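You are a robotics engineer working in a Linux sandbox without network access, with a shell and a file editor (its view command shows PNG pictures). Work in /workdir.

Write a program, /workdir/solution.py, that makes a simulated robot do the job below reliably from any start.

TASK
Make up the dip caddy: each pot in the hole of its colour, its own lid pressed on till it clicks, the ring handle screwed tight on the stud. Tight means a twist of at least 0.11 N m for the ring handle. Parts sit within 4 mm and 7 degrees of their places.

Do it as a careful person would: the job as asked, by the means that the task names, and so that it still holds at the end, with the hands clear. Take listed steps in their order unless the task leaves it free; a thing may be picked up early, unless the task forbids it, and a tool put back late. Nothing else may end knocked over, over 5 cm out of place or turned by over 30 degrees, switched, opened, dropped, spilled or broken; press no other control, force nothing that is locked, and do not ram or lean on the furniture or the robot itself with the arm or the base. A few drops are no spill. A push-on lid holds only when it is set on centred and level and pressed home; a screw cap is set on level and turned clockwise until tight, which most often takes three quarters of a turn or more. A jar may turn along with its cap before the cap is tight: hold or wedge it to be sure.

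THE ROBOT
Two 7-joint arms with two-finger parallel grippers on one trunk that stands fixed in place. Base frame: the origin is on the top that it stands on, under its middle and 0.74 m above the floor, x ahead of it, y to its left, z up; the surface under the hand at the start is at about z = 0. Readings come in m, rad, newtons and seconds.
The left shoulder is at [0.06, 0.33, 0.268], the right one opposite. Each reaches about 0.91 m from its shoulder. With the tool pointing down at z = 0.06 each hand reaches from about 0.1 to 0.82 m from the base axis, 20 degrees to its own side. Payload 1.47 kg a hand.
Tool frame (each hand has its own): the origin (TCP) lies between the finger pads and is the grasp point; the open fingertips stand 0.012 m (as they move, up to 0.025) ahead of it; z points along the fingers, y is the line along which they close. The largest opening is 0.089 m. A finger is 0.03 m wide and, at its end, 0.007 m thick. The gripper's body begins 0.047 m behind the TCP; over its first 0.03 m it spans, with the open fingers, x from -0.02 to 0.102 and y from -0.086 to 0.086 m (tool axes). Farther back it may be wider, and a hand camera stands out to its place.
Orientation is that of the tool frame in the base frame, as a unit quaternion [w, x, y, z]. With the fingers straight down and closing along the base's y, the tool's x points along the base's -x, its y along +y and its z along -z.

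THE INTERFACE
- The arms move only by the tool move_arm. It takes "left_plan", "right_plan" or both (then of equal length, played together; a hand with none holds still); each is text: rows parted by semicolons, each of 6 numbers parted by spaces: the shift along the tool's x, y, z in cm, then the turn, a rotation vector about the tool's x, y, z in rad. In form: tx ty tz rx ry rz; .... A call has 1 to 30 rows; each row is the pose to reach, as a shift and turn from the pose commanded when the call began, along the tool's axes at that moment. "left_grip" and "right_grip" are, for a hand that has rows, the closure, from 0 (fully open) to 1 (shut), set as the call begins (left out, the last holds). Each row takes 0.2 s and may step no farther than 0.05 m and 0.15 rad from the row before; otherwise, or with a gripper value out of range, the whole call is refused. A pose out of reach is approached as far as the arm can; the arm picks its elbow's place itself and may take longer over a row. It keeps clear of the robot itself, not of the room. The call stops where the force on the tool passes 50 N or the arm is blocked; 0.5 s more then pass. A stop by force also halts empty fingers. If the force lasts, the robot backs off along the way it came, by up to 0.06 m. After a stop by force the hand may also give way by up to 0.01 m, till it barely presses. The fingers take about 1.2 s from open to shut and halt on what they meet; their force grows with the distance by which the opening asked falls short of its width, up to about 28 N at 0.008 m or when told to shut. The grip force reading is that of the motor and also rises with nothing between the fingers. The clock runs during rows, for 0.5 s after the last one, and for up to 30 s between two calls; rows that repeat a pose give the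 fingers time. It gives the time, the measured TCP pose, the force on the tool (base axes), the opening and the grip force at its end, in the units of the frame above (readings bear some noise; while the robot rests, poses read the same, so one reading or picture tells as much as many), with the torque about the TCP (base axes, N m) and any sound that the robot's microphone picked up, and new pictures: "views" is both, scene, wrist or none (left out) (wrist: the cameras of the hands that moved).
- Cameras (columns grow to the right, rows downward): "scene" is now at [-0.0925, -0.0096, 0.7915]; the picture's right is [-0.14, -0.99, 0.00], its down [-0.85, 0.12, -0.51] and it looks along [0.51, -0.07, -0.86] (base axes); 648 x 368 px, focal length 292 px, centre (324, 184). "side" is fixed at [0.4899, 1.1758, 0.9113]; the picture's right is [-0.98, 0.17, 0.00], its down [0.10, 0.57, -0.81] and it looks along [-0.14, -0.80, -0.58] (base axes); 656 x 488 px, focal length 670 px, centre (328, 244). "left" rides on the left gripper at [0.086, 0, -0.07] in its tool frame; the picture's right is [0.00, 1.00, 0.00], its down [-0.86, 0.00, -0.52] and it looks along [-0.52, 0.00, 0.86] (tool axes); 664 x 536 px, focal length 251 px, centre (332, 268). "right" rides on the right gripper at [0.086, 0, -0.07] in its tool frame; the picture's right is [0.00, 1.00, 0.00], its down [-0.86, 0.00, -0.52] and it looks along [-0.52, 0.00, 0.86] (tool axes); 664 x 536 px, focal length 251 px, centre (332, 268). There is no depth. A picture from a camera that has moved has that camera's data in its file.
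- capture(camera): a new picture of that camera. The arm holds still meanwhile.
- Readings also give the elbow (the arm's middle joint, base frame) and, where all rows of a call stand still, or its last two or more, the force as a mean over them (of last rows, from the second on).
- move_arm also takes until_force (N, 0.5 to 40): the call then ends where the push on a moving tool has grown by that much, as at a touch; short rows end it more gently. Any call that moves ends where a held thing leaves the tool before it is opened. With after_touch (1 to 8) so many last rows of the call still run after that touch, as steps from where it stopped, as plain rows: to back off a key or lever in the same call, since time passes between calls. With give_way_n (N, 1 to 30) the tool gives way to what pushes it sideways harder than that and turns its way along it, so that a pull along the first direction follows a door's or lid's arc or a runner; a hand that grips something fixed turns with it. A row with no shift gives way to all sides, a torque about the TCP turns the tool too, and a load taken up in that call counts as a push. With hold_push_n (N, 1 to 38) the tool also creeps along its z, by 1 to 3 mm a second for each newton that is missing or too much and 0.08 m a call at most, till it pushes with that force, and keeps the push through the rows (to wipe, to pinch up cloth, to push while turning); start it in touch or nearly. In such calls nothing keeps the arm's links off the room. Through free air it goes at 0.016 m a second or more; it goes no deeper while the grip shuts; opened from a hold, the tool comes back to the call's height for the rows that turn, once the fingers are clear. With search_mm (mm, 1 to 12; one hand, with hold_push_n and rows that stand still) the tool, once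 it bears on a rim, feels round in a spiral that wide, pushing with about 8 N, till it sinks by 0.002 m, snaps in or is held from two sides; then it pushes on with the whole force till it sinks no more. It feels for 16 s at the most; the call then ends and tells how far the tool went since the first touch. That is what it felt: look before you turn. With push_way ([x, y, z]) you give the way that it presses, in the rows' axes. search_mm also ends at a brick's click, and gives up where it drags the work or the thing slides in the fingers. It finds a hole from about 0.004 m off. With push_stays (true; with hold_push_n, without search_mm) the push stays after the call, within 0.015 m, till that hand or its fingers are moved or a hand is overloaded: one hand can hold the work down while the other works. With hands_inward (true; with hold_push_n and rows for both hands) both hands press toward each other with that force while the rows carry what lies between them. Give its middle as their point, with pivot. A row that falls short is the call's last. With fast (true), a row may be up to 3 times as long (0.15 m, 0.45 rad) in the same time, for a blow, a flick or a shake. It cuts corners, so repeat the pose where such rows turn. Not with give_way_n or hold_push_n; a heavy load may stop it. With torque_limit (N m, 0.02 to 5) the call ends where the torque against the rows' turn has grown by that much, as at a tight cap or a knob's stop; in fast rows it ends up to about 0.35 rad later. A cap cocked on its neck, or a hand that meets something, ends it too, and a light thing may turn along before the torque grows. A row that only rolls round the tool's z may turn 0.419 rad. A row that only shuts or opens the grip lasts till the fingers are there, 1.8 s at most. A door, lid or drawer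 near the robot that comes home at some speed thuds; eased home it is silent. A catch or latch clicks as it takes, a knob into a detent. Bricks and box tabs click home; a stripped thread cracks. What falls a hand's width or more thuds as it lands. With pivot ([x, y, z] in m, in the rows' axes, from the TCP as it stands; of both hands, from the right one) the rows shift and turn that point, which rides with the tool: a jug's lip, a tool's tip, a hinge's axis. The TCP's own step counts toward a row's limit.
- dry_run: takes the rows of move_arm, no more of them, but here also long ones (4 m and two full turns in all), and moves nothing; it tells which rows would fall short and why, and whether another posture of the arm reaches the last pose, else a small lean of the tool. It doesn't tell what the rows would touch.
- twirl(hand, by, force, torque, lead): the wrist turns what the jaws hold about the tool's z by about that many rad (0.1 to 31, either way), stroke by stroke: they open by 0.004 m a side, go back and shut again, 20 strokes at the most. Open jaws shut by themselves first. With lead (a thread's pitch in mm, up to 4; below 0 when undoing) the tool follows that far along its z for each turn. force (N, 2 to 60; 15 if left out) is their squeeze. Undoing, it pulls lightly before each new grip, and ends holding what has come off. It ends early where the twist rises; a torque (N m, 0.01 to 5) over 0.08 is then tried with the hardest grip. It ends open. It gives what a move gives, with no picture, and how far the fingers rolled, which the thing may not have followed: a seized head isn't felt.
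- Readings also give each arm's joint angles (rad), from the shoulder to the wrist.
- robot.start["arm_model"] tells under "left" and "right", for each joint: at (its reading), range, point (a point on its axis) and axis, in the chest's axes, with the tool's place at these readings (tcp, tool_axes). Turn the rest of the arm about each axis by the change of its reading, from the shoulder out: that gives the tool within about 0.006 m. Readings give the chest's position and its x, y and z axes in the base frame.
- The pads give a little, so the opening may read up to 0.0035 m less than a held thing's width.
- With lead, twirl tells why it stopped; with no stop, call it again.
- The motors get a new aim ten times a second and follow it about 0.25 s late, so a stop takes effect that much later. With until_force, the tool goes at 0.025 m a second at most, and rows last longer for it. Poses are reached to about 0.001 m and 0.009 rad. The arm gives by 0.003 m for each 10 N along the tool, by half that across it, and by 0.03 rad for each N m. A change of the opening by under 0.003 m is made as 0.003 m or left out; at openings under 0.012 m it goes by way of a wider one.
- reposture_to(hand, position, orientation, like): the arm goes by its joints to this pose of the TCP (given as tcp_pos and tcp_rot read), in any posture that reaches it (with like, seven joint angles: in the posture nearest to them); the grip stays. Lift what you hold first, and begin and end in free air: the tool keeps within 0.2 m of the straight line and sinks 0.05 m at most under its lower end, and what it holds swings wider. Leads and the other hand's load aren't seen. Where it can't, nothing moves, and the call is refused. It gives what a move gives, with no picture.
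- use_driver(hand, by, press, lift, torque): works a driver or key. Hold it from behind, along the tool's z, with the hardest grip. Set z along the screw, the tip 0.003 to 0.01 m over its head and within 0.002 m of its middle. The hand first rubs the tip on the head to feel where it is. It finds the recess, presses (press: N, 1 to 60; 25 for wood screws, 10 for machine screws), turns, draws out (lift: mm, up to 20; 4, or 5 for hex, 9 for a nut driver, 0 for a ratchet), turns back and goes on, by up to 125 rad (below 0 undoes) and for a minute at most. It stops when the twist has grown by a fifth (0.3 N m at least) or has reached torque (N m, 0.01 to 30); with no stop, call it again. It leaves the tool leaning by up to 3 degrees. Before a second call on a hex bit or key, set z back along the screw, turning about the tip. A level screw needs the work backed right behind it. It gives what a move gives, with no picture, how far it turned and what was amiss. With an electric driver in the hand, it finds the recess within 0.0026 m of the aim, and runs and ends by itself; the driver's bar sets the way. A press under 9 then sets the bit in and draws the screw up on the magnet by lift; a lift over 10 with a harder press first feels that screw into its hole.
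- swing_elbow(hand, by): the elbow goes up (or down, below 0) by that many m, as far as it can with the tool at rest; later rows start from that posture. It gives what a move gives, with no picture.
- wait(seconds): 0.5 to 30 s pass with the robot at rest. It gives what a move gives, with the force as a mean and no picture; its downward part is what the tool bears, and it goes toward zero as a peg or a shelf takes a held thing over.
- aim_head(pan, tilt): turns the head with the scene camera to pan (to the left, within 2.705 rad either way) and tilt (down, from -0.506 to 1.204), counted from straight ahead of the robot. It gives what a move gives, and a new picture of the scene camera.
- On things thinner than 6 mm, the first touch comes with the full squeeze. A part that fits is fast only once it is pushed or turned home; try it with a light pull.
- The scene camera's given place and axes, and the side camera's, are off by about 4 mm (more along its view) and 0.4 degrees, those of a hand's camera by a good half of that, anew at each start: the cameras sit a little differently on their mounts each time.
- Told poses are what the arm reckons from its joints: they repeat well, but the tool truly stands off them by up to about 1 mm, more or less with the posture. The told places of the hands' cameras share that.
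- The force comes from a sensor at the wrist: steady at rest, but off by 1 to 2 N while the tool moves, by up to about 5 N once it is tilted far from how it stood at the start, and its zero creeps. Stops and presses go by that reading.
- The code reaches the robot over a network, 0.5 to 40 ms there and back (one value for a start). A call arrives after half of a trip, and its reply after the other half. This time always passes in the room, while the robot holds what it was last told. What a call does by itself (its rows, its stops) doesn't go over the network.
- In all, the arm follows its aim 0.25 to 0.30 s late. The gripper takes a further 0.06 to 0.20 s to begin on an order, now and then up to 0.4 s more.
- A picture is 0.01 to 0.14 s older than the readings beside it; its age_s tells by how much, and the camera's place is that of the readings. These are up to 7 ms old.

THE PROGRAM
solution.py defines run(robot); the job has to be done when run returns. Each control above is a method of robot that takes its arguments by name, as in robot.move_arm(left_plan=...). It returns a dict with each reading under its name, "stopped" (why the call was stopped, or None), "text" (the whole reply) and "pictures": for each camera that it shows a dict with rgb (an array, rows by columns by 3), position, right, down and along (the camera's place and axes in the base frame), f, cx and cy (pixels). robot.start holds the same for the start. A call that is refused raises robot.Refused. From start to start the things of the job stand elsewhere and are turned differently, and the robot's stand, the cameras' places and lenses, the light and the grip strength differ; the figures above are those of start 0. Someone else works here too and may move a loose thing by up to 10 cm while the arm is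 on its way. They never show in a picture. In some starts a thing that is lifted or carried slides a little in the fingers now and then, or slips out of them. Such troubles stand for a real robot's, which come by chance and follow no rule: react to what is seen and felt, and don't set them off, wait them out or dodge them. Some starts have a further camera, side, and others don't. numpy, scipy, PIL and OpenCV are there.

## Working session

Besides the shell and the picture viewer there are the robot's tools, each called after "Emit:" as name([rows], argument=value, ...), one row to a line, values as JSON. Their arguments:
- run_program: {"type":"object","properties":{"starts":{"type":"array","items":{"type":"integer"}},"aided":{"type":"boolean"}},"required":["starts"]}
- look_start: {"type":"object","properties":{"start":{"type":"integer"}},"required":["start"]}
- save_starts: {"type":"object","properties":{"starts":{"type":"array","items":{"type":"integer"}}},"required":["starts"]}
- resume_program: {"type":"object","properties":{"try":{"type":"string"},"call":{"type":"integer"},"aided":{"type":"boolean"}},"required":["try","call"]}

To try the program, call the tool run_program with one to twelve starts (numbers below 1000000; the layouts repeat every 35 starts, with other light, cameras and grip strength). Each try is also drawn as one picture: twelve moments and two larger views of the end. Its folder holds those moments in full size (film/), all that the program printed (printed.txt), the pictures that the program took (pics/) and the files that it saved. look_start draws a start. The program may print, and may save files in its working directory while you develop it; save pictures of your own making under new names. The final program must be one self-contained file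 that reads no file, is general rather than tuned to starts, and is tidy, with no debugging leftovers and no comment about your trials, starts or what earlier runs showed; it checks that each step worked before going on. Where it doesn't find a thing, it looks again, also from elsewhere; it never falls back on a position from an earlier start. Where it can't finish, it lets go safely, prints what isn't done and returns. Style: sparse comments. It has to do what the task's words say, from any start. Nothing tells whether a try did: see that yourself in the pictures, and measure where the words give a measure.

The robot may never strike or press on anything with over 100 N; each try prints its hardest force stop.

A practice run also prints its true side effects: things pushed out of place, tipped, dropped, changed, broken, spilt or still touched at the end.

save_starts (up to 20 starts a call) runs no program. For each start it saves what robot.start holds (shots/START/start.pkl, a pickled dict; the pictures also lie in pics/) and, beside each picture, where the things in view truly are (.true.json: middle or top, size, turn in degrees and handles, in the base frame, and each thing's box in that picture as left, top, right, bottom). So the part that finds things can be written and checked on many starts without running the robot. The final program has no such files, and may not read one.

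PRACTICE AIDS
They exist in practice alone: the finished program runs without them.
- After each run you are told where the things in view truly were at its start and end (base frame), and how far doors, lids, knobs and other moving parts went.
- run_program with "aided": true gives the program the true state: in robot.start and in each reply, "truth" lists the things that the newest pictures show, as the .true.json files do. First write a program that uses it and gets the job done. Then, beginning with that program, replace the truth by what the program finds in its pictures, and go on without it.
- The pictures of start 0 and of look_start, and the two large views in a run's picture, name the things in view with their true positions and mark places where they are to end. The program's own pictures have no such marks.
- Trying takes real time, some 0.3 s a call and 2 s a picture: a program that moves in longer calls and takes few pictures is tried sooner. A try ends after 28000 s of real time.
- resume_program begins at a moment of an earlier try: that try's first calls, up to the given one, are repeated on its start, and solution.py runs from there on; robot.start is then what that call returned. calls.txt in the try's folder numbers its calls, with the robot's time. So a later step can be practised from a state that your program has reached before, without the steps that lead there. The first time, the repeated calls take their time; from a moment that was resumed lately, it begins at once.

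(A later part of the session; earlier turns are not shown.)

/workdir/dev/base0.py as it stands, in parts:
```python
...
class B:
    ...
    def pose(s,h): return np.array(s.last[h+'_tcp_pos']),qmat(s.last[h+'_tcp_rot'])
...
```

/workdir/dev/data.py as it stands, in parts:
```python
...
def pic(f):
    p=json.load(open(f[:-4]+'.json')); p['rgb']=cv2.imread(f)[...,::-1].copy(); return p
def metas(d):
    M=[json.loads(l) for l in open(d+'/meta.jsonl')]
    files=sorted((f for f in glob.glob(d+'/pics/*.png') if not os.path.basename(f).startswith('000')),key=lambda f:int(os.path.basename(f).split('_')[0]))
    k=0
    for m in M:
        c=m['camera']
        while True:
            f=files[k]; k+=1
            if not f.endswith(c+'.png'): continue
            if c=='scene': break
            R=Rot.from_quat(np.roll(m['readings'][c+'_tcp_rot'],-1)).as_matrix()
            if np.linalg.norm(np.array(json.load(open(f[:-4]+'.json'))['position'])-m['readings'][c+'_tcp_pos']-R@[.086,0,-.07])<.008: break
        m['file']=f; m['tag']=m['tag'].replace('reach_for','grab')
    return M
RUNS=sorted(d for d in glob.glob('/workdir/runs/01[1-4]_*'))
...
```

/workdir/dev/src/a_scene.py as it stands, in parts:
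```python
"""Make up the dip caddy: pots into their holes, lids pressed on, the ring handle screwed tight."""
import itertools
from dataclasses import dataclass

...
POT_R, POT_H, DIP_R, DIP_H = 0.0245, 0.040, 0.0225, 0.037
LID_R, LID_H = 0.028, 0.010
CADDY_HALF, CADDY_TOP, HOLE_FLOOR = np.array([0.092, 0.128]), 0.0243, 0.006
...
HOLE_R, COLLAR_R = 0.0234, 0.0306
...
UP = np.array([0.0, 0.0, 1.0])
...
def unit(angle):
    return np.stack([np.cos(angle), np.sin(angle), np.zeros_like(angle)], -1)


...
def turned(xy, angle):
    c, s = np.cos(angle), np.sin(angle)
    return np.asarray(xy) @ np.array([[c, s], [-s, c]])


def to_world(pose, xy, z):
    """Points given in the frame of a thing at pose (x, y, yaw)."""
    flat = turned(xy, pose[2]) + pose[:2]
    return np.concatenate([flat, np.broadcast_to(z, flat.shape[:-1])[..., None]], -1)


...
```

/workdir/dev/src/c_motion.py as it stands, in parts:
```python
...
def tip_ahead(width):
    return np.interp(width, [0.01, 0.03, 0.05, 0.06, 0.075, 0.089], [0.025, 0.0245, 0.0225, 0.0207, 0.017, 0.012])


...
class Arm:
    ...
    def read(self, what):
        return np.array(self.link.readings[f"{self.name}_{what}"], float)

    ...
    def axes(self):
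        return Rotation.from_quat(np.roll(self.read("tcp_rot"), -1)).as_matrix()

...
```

View /workdir/dev/m.jpg

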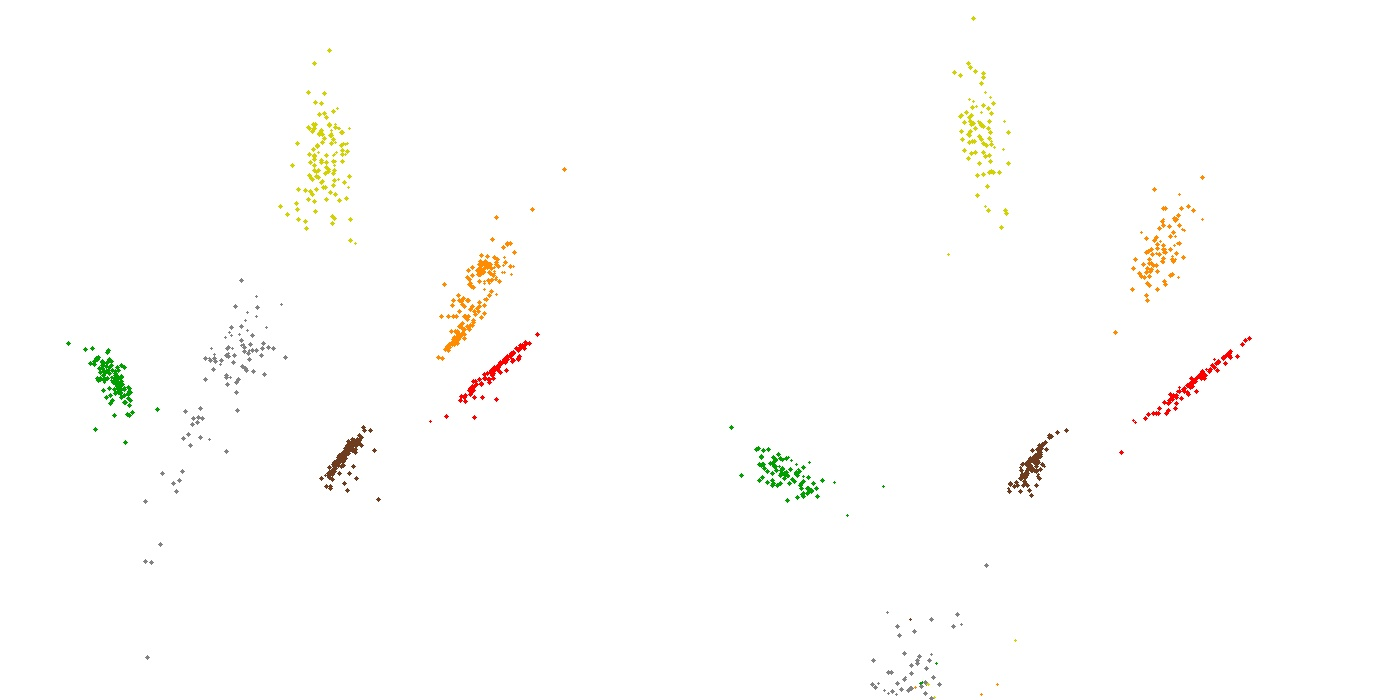

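```bash
cd /workdir && cat > /tmp/c.py <<'EOF'
import sys; sys.path.insert(0,'/workdir/dev')
from data import *; from cam import proj
rows=[]
for d in [RUNS[i] for i in (5,9,15)]:
    M=[m for m in metas(d) if m['part']=='the ring handle']
    print([ (m['tag'],m['held']) for m in M]); M=M[-5:] if len(M)==5 else [M[-6 if M[-1]['tag']=='aim' and M[-2]['tag']=='aim' else -5]]+M[-5:-1] if M[-2]['tag']=='aim' else M[-5:]
    rows.append(np.hstack([cv2.imread(m['file'])[40:400,182:482] for m in M]))
cv2.imwrite('/workdir/dev/m.jpg',np.vstack(rows),[1,90])
# mover
for d in RUNS:
    M=metas(d); last={}
    for m in M:
        for n in m['seen']:
            t=m['truth'][n]
            if n in last and not m['held'] and m['tag']=='grab' and t['centre'][2]<.023 and last[n]['centre'][2]<.023 and np.linalg.norm(np.subtract(t['centre'],last[n]['centre']))>.008: print(d[-12:],n,m['part'],np.subtract(t['centre'],last[n]['centre']).round(3),t['yaw']-last[n]['yaw'])
            last[n]=t
EOF
python3 /tmp/c.py
```

```text
[('grab', False), ('set_on_table', True), ('grab', False), ('set_on_table', True), ('grab', False), ('mount_handle', True), ('aim', True), ('aim', True)]
[('grab', False), ('set_on_table', True), ('grab', False), ('mount_handle', True), ('aim', True)]
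[('grab', False), ('set_on_table', True), ('grab', False), ('mount_handle', True), ('aim', True)]
s/011_start0 white dip lid the white lid [-0.068 -0.073  0.   ] 0.0
s/012_start4 garlic dip pot the white pot [ 0.066 -0.021  0.   ] -1.0
/013_start20 red dip lid the red lid [ 0.014 -0.003  0.   ] 0.0
/013_start20 red dip lid the red lid [ 0.063 -0.012  0.   ] -2.0
/013_start23 white dip lid the white lid [-0.055 -0.016  0.   ] -10.0
/013_start24 green dip lid the green lid [ 0.042 -0.047  0.   ] -1.0
/013_start26 garlic dip pot the white pot [-0.014  0.062  0.   ] 1.0
/013_start28 garlic dip pot the white pot [0.    0.096 0.   ] -5.0
/013_start32 gravy dip pot the brown pot [-0.05   0.027  0.   ] 2.0
/014_start55 red dip lid the red lid [ 0.01  -0.011  0.   ] 1.0
/014_start55 red dip lid the red lid [ 0.058 -0.063  0.   ] 3.0
```

View /workdir/dev/m.jpg

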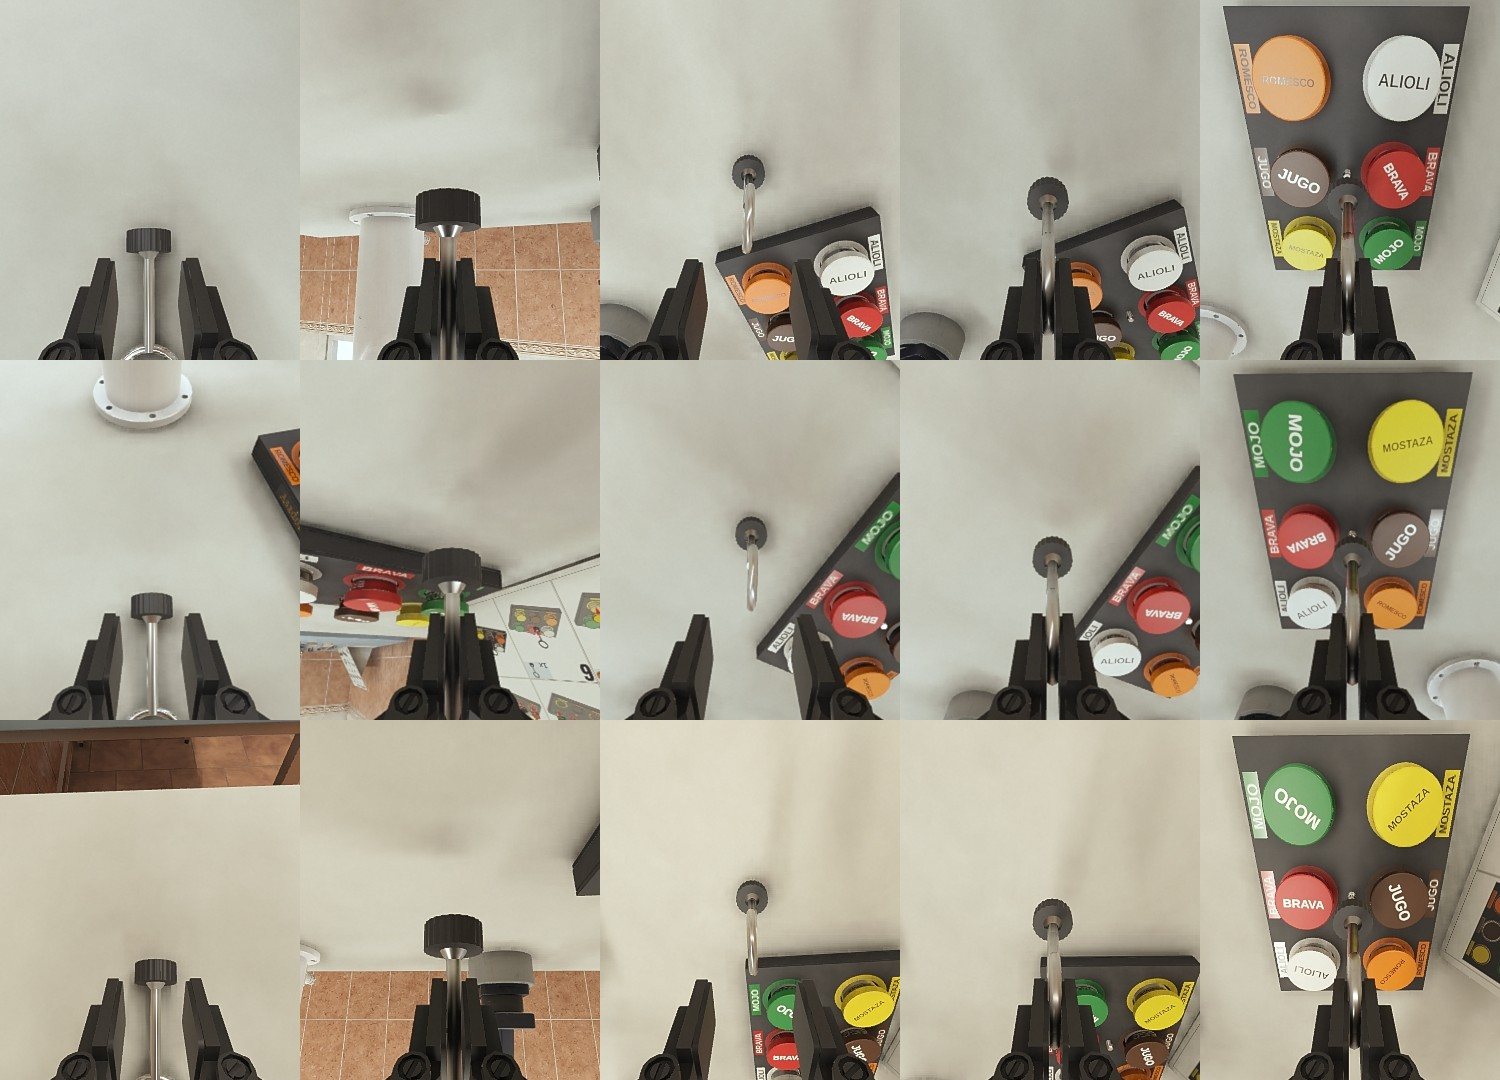

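```bash
cd /workdir && cat > dev/src/b_vision.py <<'EOF'


# Colours as multiples of the table's.
TINTS = {
    "pot": dict(white=(1.19, 1.20, 1.08), red=(1.02, 0.37, 0.30), green=(0.53, 0.79, 0.35),
                orange=(1.12, 0.64, 0.30), brown=(0.52, 0.35, 0.27), yellow=(1.15, 1.02, 0.32)),
    "lid": dict(white=(1.17, 1.20, 1.25), red=(1.01, 0.38, 0.37), green=(0.41, 0.75, 0.48),
                orange=(1.14, 0.75, 0.30), brown=(0.52, 0.40, 0.33), yellow=(1.15, 1.10, 0.38))}
TABLE_MIDDLE, TABLE_HALF = np.array([0.26, 0.0]), np.array([0.44, 0.95])


def tint_cost(colour, tint):
    """How far a colour is from a tint under some shade and some glare."""
    shade, glare = np.meshgrid(np.geomspace(0.4, 2, 25), np.linspace(0, 0.9, 16) ** 2)
    shown = (shade[..., None] * np.power(tint, 2.2) + glare[..., None]) ** (1 / 2.2)
    return np.min((((shown - colour) / 0.04) ** 2).sum(-1) + (np.log(shade) / 0.35) ** 2 + glare / 0.2)


def level_grid(centre, half, step, z):
    x, y = (middle + np.arange(-reach, reach, step) for middle, reach in zip(centre[:2], np.broadcast_to(half, 2)))
    return np.stack(np.broadcast_arrays(x[:, None], y, z), -1)


def peaks(score, least, apart):
    """Indices of a map's local maxima, the best first."""
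    score = np.nan_to_num(score)
    found = np.argwhere((score == ndimage.maximum_filter(score, apart)) & (score > least))
    return [tuple(index) for index in found[np.argsort(-score[tuple(found.T)])]]


def edge_field(image):
    """For each pixel, a complex number: twice the angle of its gradient, of size about 1 on a clear edge."""
    smooth = cv2.GaussianBlur(image, (5, 5), 0.8)
    slope = np.nan_to_num(cv2.Sobel(smooth, -1, 1, 0) + 1j * cv2.Sobel(smooth, -1, 0, 1)) / 8
    energy = (np.abs(slope) ** 2).sum(-1)
    around = np.maximum(energy, 1.5 * cv2.GaussianBlur(energy, (0, 0), 1.5))
    return (slope ** 2).sum(-1) / (around + 0.018 ** 2)


# An outline has rows of a point, its tangent and a sign: +1 or -1 where the picture gets paler or
# darker going outward, 0 for any edge.

def circle(centre, radius, sign=0, count=48, plane=np.eye(3)[:2]):
    angle = np.linspace(0, 2 * np.pi, count, endpoint=False)
    outward, tangent = unit(angle)[:, :2] @ plane, unit(angle + np.pi / 2)[:, :2] @ plane
    return np.c_[centre + radius * outward, tangent, np.full(count, sign)]


def line(start, end, count):
    return np.c_[np.linspace(start, end, count), np.tile(end - start, (count, 1)), np.zeros(count)]


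def posed(outline, pose):
    """An outline turned by pose[2] and shifted by pose[:2]."""
    return np.c_[to_world(pose, outline[:, :2], outline[:, 2]), turned(outline[:, 3:5], pose[2]), outline[:, 5:]]


def drum_outline(foot, axis, radius, height, eye):
    """The edges of a solid cylinder that show from eye."""
    sight = eye - foot - axis * ((eye - foot) @ axis)
    plane = np.array([sight, np.cross(axis, sight)]) / np.linalg.norm(sight)
    facing = circle(0, 1, plane=plane)[:, :3] @ plane[0] * np.linalg.norm(sight) > 1.3 * radius
    ends = [circle(foot + along * axis, radius, plane=plane)[facing | (side * ((eye - foot) @ axis - along) > 0)]
            for along, side in ((0, -1), (height, 1))]
    return np.vstack(ends)


def disc_outline(kind, foot, eye):
    if kind == "lid":
        return drum_outline(foot, UP, LID_R, LID_H, eye)
    return np.vstack([circle(foot + DIP_H * UP, DIP_R, 1), circle(foot + POT_H * UP, POT_R, -1)])


def caddy_outline():
    corners = np.c_[CADDY_HALF * [(1, 1), (-1, 1), (-1, -1), (1, -1)], np.full(4, CADDY_TOP)]
    sides = [line(start, end, 34)[2:-2] for start, end in zip(corners, np.roll(corners, -1, 0))]
    return np.vstack(sides + [circle(np.r_[hole, CADDY_TOP], radius, count=24)
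                              for hole in HOLES for radius in (HOLE_R, COLLAR_R)])


class Picture:
    """A picture whose colours are multiples of the table's; they are NaN where the view is blocked."""

    def __init__(self, data, mount=np.zeros(6)):
        rgb = data["rgb"].astype(np.float32)
        some = rgb[:400:3, ::3].reshape(-1, 3) + 1
        hue, table = some / some.mean(1, keepdims=True), np.array([1.04, 1.02, 0.94])
        for tolerance in (0.08, 0.04):
            pale = (np.abs(hue - table / table.mean()).max(1) < tolerance) & (some.mean(1) > 110)
            table = np.median(some[pale], axis=0) if pale.sum() > 100 else 170 * table / table.mean()
        self.rgb = rgb / table.astype(np.float32)
        self.field = edge_field(self.rgb)
        self.focal, self.centre = data["f"], np.array([data["cx"], data["cy"]]) - 0.5
        self.told_eye = np.array(data["position"], float)
        self.told_axes = Rotation.from_matrix(np.c_[data["right"], data["down"], data["along"]]).as_matrix()
        self.remount(mount)

    def remount(self, mount):
        """Corrects the camera's place by a shift and a turn in its own axes."""
        self.eye = self.told_eye + self.told_axes @ mount[:3]
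        self.axes = self.told_axes @ Rotation.from_rotvec(mount[3:]).as_matrix()
        return self

    def without(self, solids):
        """A copy in which convex solids, each given by its corners, block the view."""
        other = copy.copy(self)
        blocked = np.zeros(self.rgb.shape[:2], np.uint8)
        for corners in solids:
            hull = cv2.convexHull(self.project(corners).clip(-3000, 3000).astype(np.int32))
            cv2.fillConvexPoly(blocked, hull, 1)
        other.rgb = np.where(cv2.dilate(blocked, np.ones((5, 5)))[..., None], np.float32(np.nan), self.rgb)
        return other

    def project(self, points):
        seen = (points - self.eye) @ self.axes
        return self.centre + self.focal * seen[..., :2] / np.maximum(seen[..., 2:], 1e-4)

    def pixel_size(self, point):
        return np.linalg.norm(point - self.eye) / self.focal

    def pixels(self, uv):
        uv = np.atleast_3d(uv.clip(-9, 9999).astype(np.float32).T).T if uv.ndim < 3 else uv.clip(-9, 9999).astype(np.float32)
        return cv2.remap(self.rgb, uv[..., 0], uv[..., 1], cv2.INTER_LINEAR, borderValue=(np.nan,) * 3)

    def colours(self, points):
        return self.pixels(self.project(points)).reshape(points.shape)

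    def trace(self, outline):
        """Where an outline lies in the picture, and its normals there."""
        uv = self.project(outline[..., :3])
        way = self.project(outline[..., :3] + 1e-4 * outline[..., 3:6]) - uv
        return uv, np.stack([-way[..., 1], way[..., 0]], -1) / (np.linalg.norm(way, axis=-1, keepdims=True) + 1e-12)

    def agreement(self, outline):
        """How well the picture's edges run along each point of an outline; NaN where that is not seen."""
        uv, normal = self.trace(outline)
        index = np.round(uv).clip(0, np.array(self.field.shape[::-1]) - 1)
        u, v = np.moveaxis(index.astype(int), -1, 0)
        along = (self.field[v, u] * (normal[..., 0] - 1j * normal[..., 1]) ** 2).real
        return np.where((np.abs(index - uv).max(-1) < 1) & np.isfinite(self.rgb[v, u, 0]), along, np.nan)

    def edges(self, outline, reach):
        """The nearest strong edge within reach pixels of each point of an outline, with its normal and weight."""
        uv, normal = self.trace(outline)
        steps = np.arange(-reach - 1, reach + 1.1, 0.5)
        profile = self.pixels(uv[:, None] + steps[:, None] * normal[:, None])
        slope = 2 * ndimage.gaussian_filter1d(profile, 1.3, axis=1, order=1, mode="nearest")
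        sign = outline[:, 6:]
        strength = np.where(sign == 0, np.linalg.norm(slope, axis=-1), 1.5 * sign * slope[..., 2])
        strength = np.nan_to_num(strength).clip(0) * np.isfinite(profile).all((1, 2))[:, None]
        before, here, after = strength[:, :-2], strength[:, 1:-1], strength[:, 2:]
        merit = np.sqrt(here) * np.exp(-(steps[1:-1] / reach) ** 2) * (here >= before) * (here > after)
        best = np.arange(len(uv)), merit.argmax(1)
        offset = steps[1:-1][best[1]] + 0.25 * (before - after)[best] / np.minimum(before - 2 * here + after, -1e-9)[best]
        weight = np.clip(here[best] / 0.03 - 0.25, 0, 1) * (merit[best] > 0)
        return uv + offset.clip(-reach - 1, reach + 1)[:, None] * normal, normal, weight

    def roundness(self, grid, radius):
        """How well edges follow a circle round each point of a level grid."""
        view = self.colours(grid)
        radius = radius / (grid[1, 0, 0] - grid[0, 0, 0])
        steps = np.arange(-int(radius) - 3, int(radius) + 4)
        offset = steps + 1j * steps[:, None]
        ring = np.exp(-(np.abs(offset) - radius) ** 2 / 1.2)
        kernel, field = ring * np.exp(2j * np.angle(offset)) / ring.sum(), edge_field(view)
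        score = cv2.filter2D(field.real.astype(float), -1, kernel.real) + cv2.filter2D(field.imag.astype(float), -1, kernel.imag)
        seen = cv2.filter2D(np.isfinite(view[..., 0]).astype(float), -1, ring / ring.sum())
        return np.where(np.isfinite(view[..., 0]), score / np.maximum(seen, 0.7), 0)

    def darkness(self, points):
        return np.clip((0.8 - self.colours(points).max(-1)) / 0.25, 0, 1)


def fit(model, guess, spread, reaches=(3, 2, 1.5)):
    """Draws the (picture, outline) pairs of model(params) onto the edges seen; gives params and the share that match."""
    params = np.array(guess, float)

    def misses(trial):
        return [((picture.project(outline[:, :3]) - uv) * normal).sum(1)
                for (picture, outline), (uv, normal, _) in zip(model(trial), edges)]

    for reach in reaches:
        edges = [picture.edges(outline, reach) for picture, outline in model(params)]
        weight = np.concatenate([found[2] for found in edges])
        params = least_squares(lambda trial: np.r_[weight * np.concatenate(misses(trial)), 0.3 * (trial - guess) / spread],
                               params, x_scale=spread, loss="cauchy", f_scale=reach / 4, max_nfev=8).x
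    agreement = np.concatenate([picture.agreement(outline) for picture, outline in model(params)])
    match = agreement.clip(0) * np.exp(-(np.concatenate(misses(params)) / 1.2) ** 2) * (weight > 0)
    return params, np.nansum(match) / max(np.isfinite(match).sum(), 0.3 * len(match))


def fit_shift(picture, outline, spread, reaches=(3, 2, 1.5)):
    """The shift that draws an outline onto the edges seen, and the share that match."""
    return fit(lambda shift: [(picture, outline + np.r_[shift, 0, 0, 0, 0])], np.zeros(3), np.array(spread), reaches)
EOF
python3 - <<'EOF'
p='/workdir/dev/src/a_scene.py'; s=open(p).read()
s=s.replace("import itertools\n","import copy\nimport itertools\n")
open(p,'w').write(s)
EOF
cat > dev/vis.py <<'EOF'
import sys,warnings; sys.path.insert(0,'/workdir/dev')
from data import *
for _p in ('a_scene','b_vision','c_motion'): exec(compile(open(f'/workdir/dev/src/{_p}.py').read(),_p,'exec'))
def tpose(m):
    t=m['truth']['black dip caddy']; return np.r_[t['centre'][:2],np.radians(t['yaw']+90)]
def hand(m):
    c=m['camera']; r=m['readings']; return np.array(r[c+'_tcp_pos']),Rot.from_quat(np.roll(r[c+'_tcp_rot'],-1)).as_matrix(),r[c+'_width']
def show(p,outs=(),scale=1):
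    im=cv2.resize((np.nan_to_num(p.rgb,nan=.2)*170).clip(0,255).astype(np.uint8),None,fx=scale,fy=scale,interpolation=cv2.INTER_CUBIC)[...,::-1].copy()
    for o in outs:
        for u in p.project(o[:,:3]):
            if abs(u).max()<3000: cv2.circle(im,(int((u[0]+.5)*scale*8-4),int((u[1]+.5)*scale*8-4)),6,(255,0,255),-1,cv2.LINE_AA,3)
    return im
EOF
cat > /tmp/c.py <<'EOF'
exec(open('/workdir/dev/vis.py').read())
def hand_solids(width):
    tip, half = tip_ahead(width), width / 2
    sections = ((tip+.001, half, half + 0.008), (tip - 0.03, half, half + 0.016), (tip - 0.05, half - 0.004, half + 0.034))
    solids = [[(x, side * y, z) for x in (-0.016, 0.016) for z, *ys in sections for y in ys] for side in (-1, 1)]
    return np.array(solids + [[(x, y, z) for x in (-0.03, 0.02) for y in (-0.09, 0.09) for z in (-0.03, -0.05,-.07)]])
M=metas(RUNS[15]); ims=[]; seen=set()
for m in M:
    if m['camera']=='scene': continue
    P,R,w=hand(m); k=round(w*100/2)
    if k in seen: continue
    seen.add(k); p=Picture(pic(m['file'])); q=p.without(P+hand_solids(w)@R.T)
    im=cv2.imread(m['file']); e=cv2.morphologyEx(np.isnan(q.rgb[...,0]).astype(np.uint8),cv2.MORPH_GRADIENT,np.ones((2,2))); im[e>0]=(255,0,255); ims.append(im[230:])
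ims+=[ims[0]*0]*(len(ims)%2)
cv2.imwrite('/workdir/dev/m.jpg',np.vstack([np.hstack(ims[i:i+2]) for i in range(0,len(ims),2)]))
EOF
python3 /tmp/c.py
```

```text
(no output)
```

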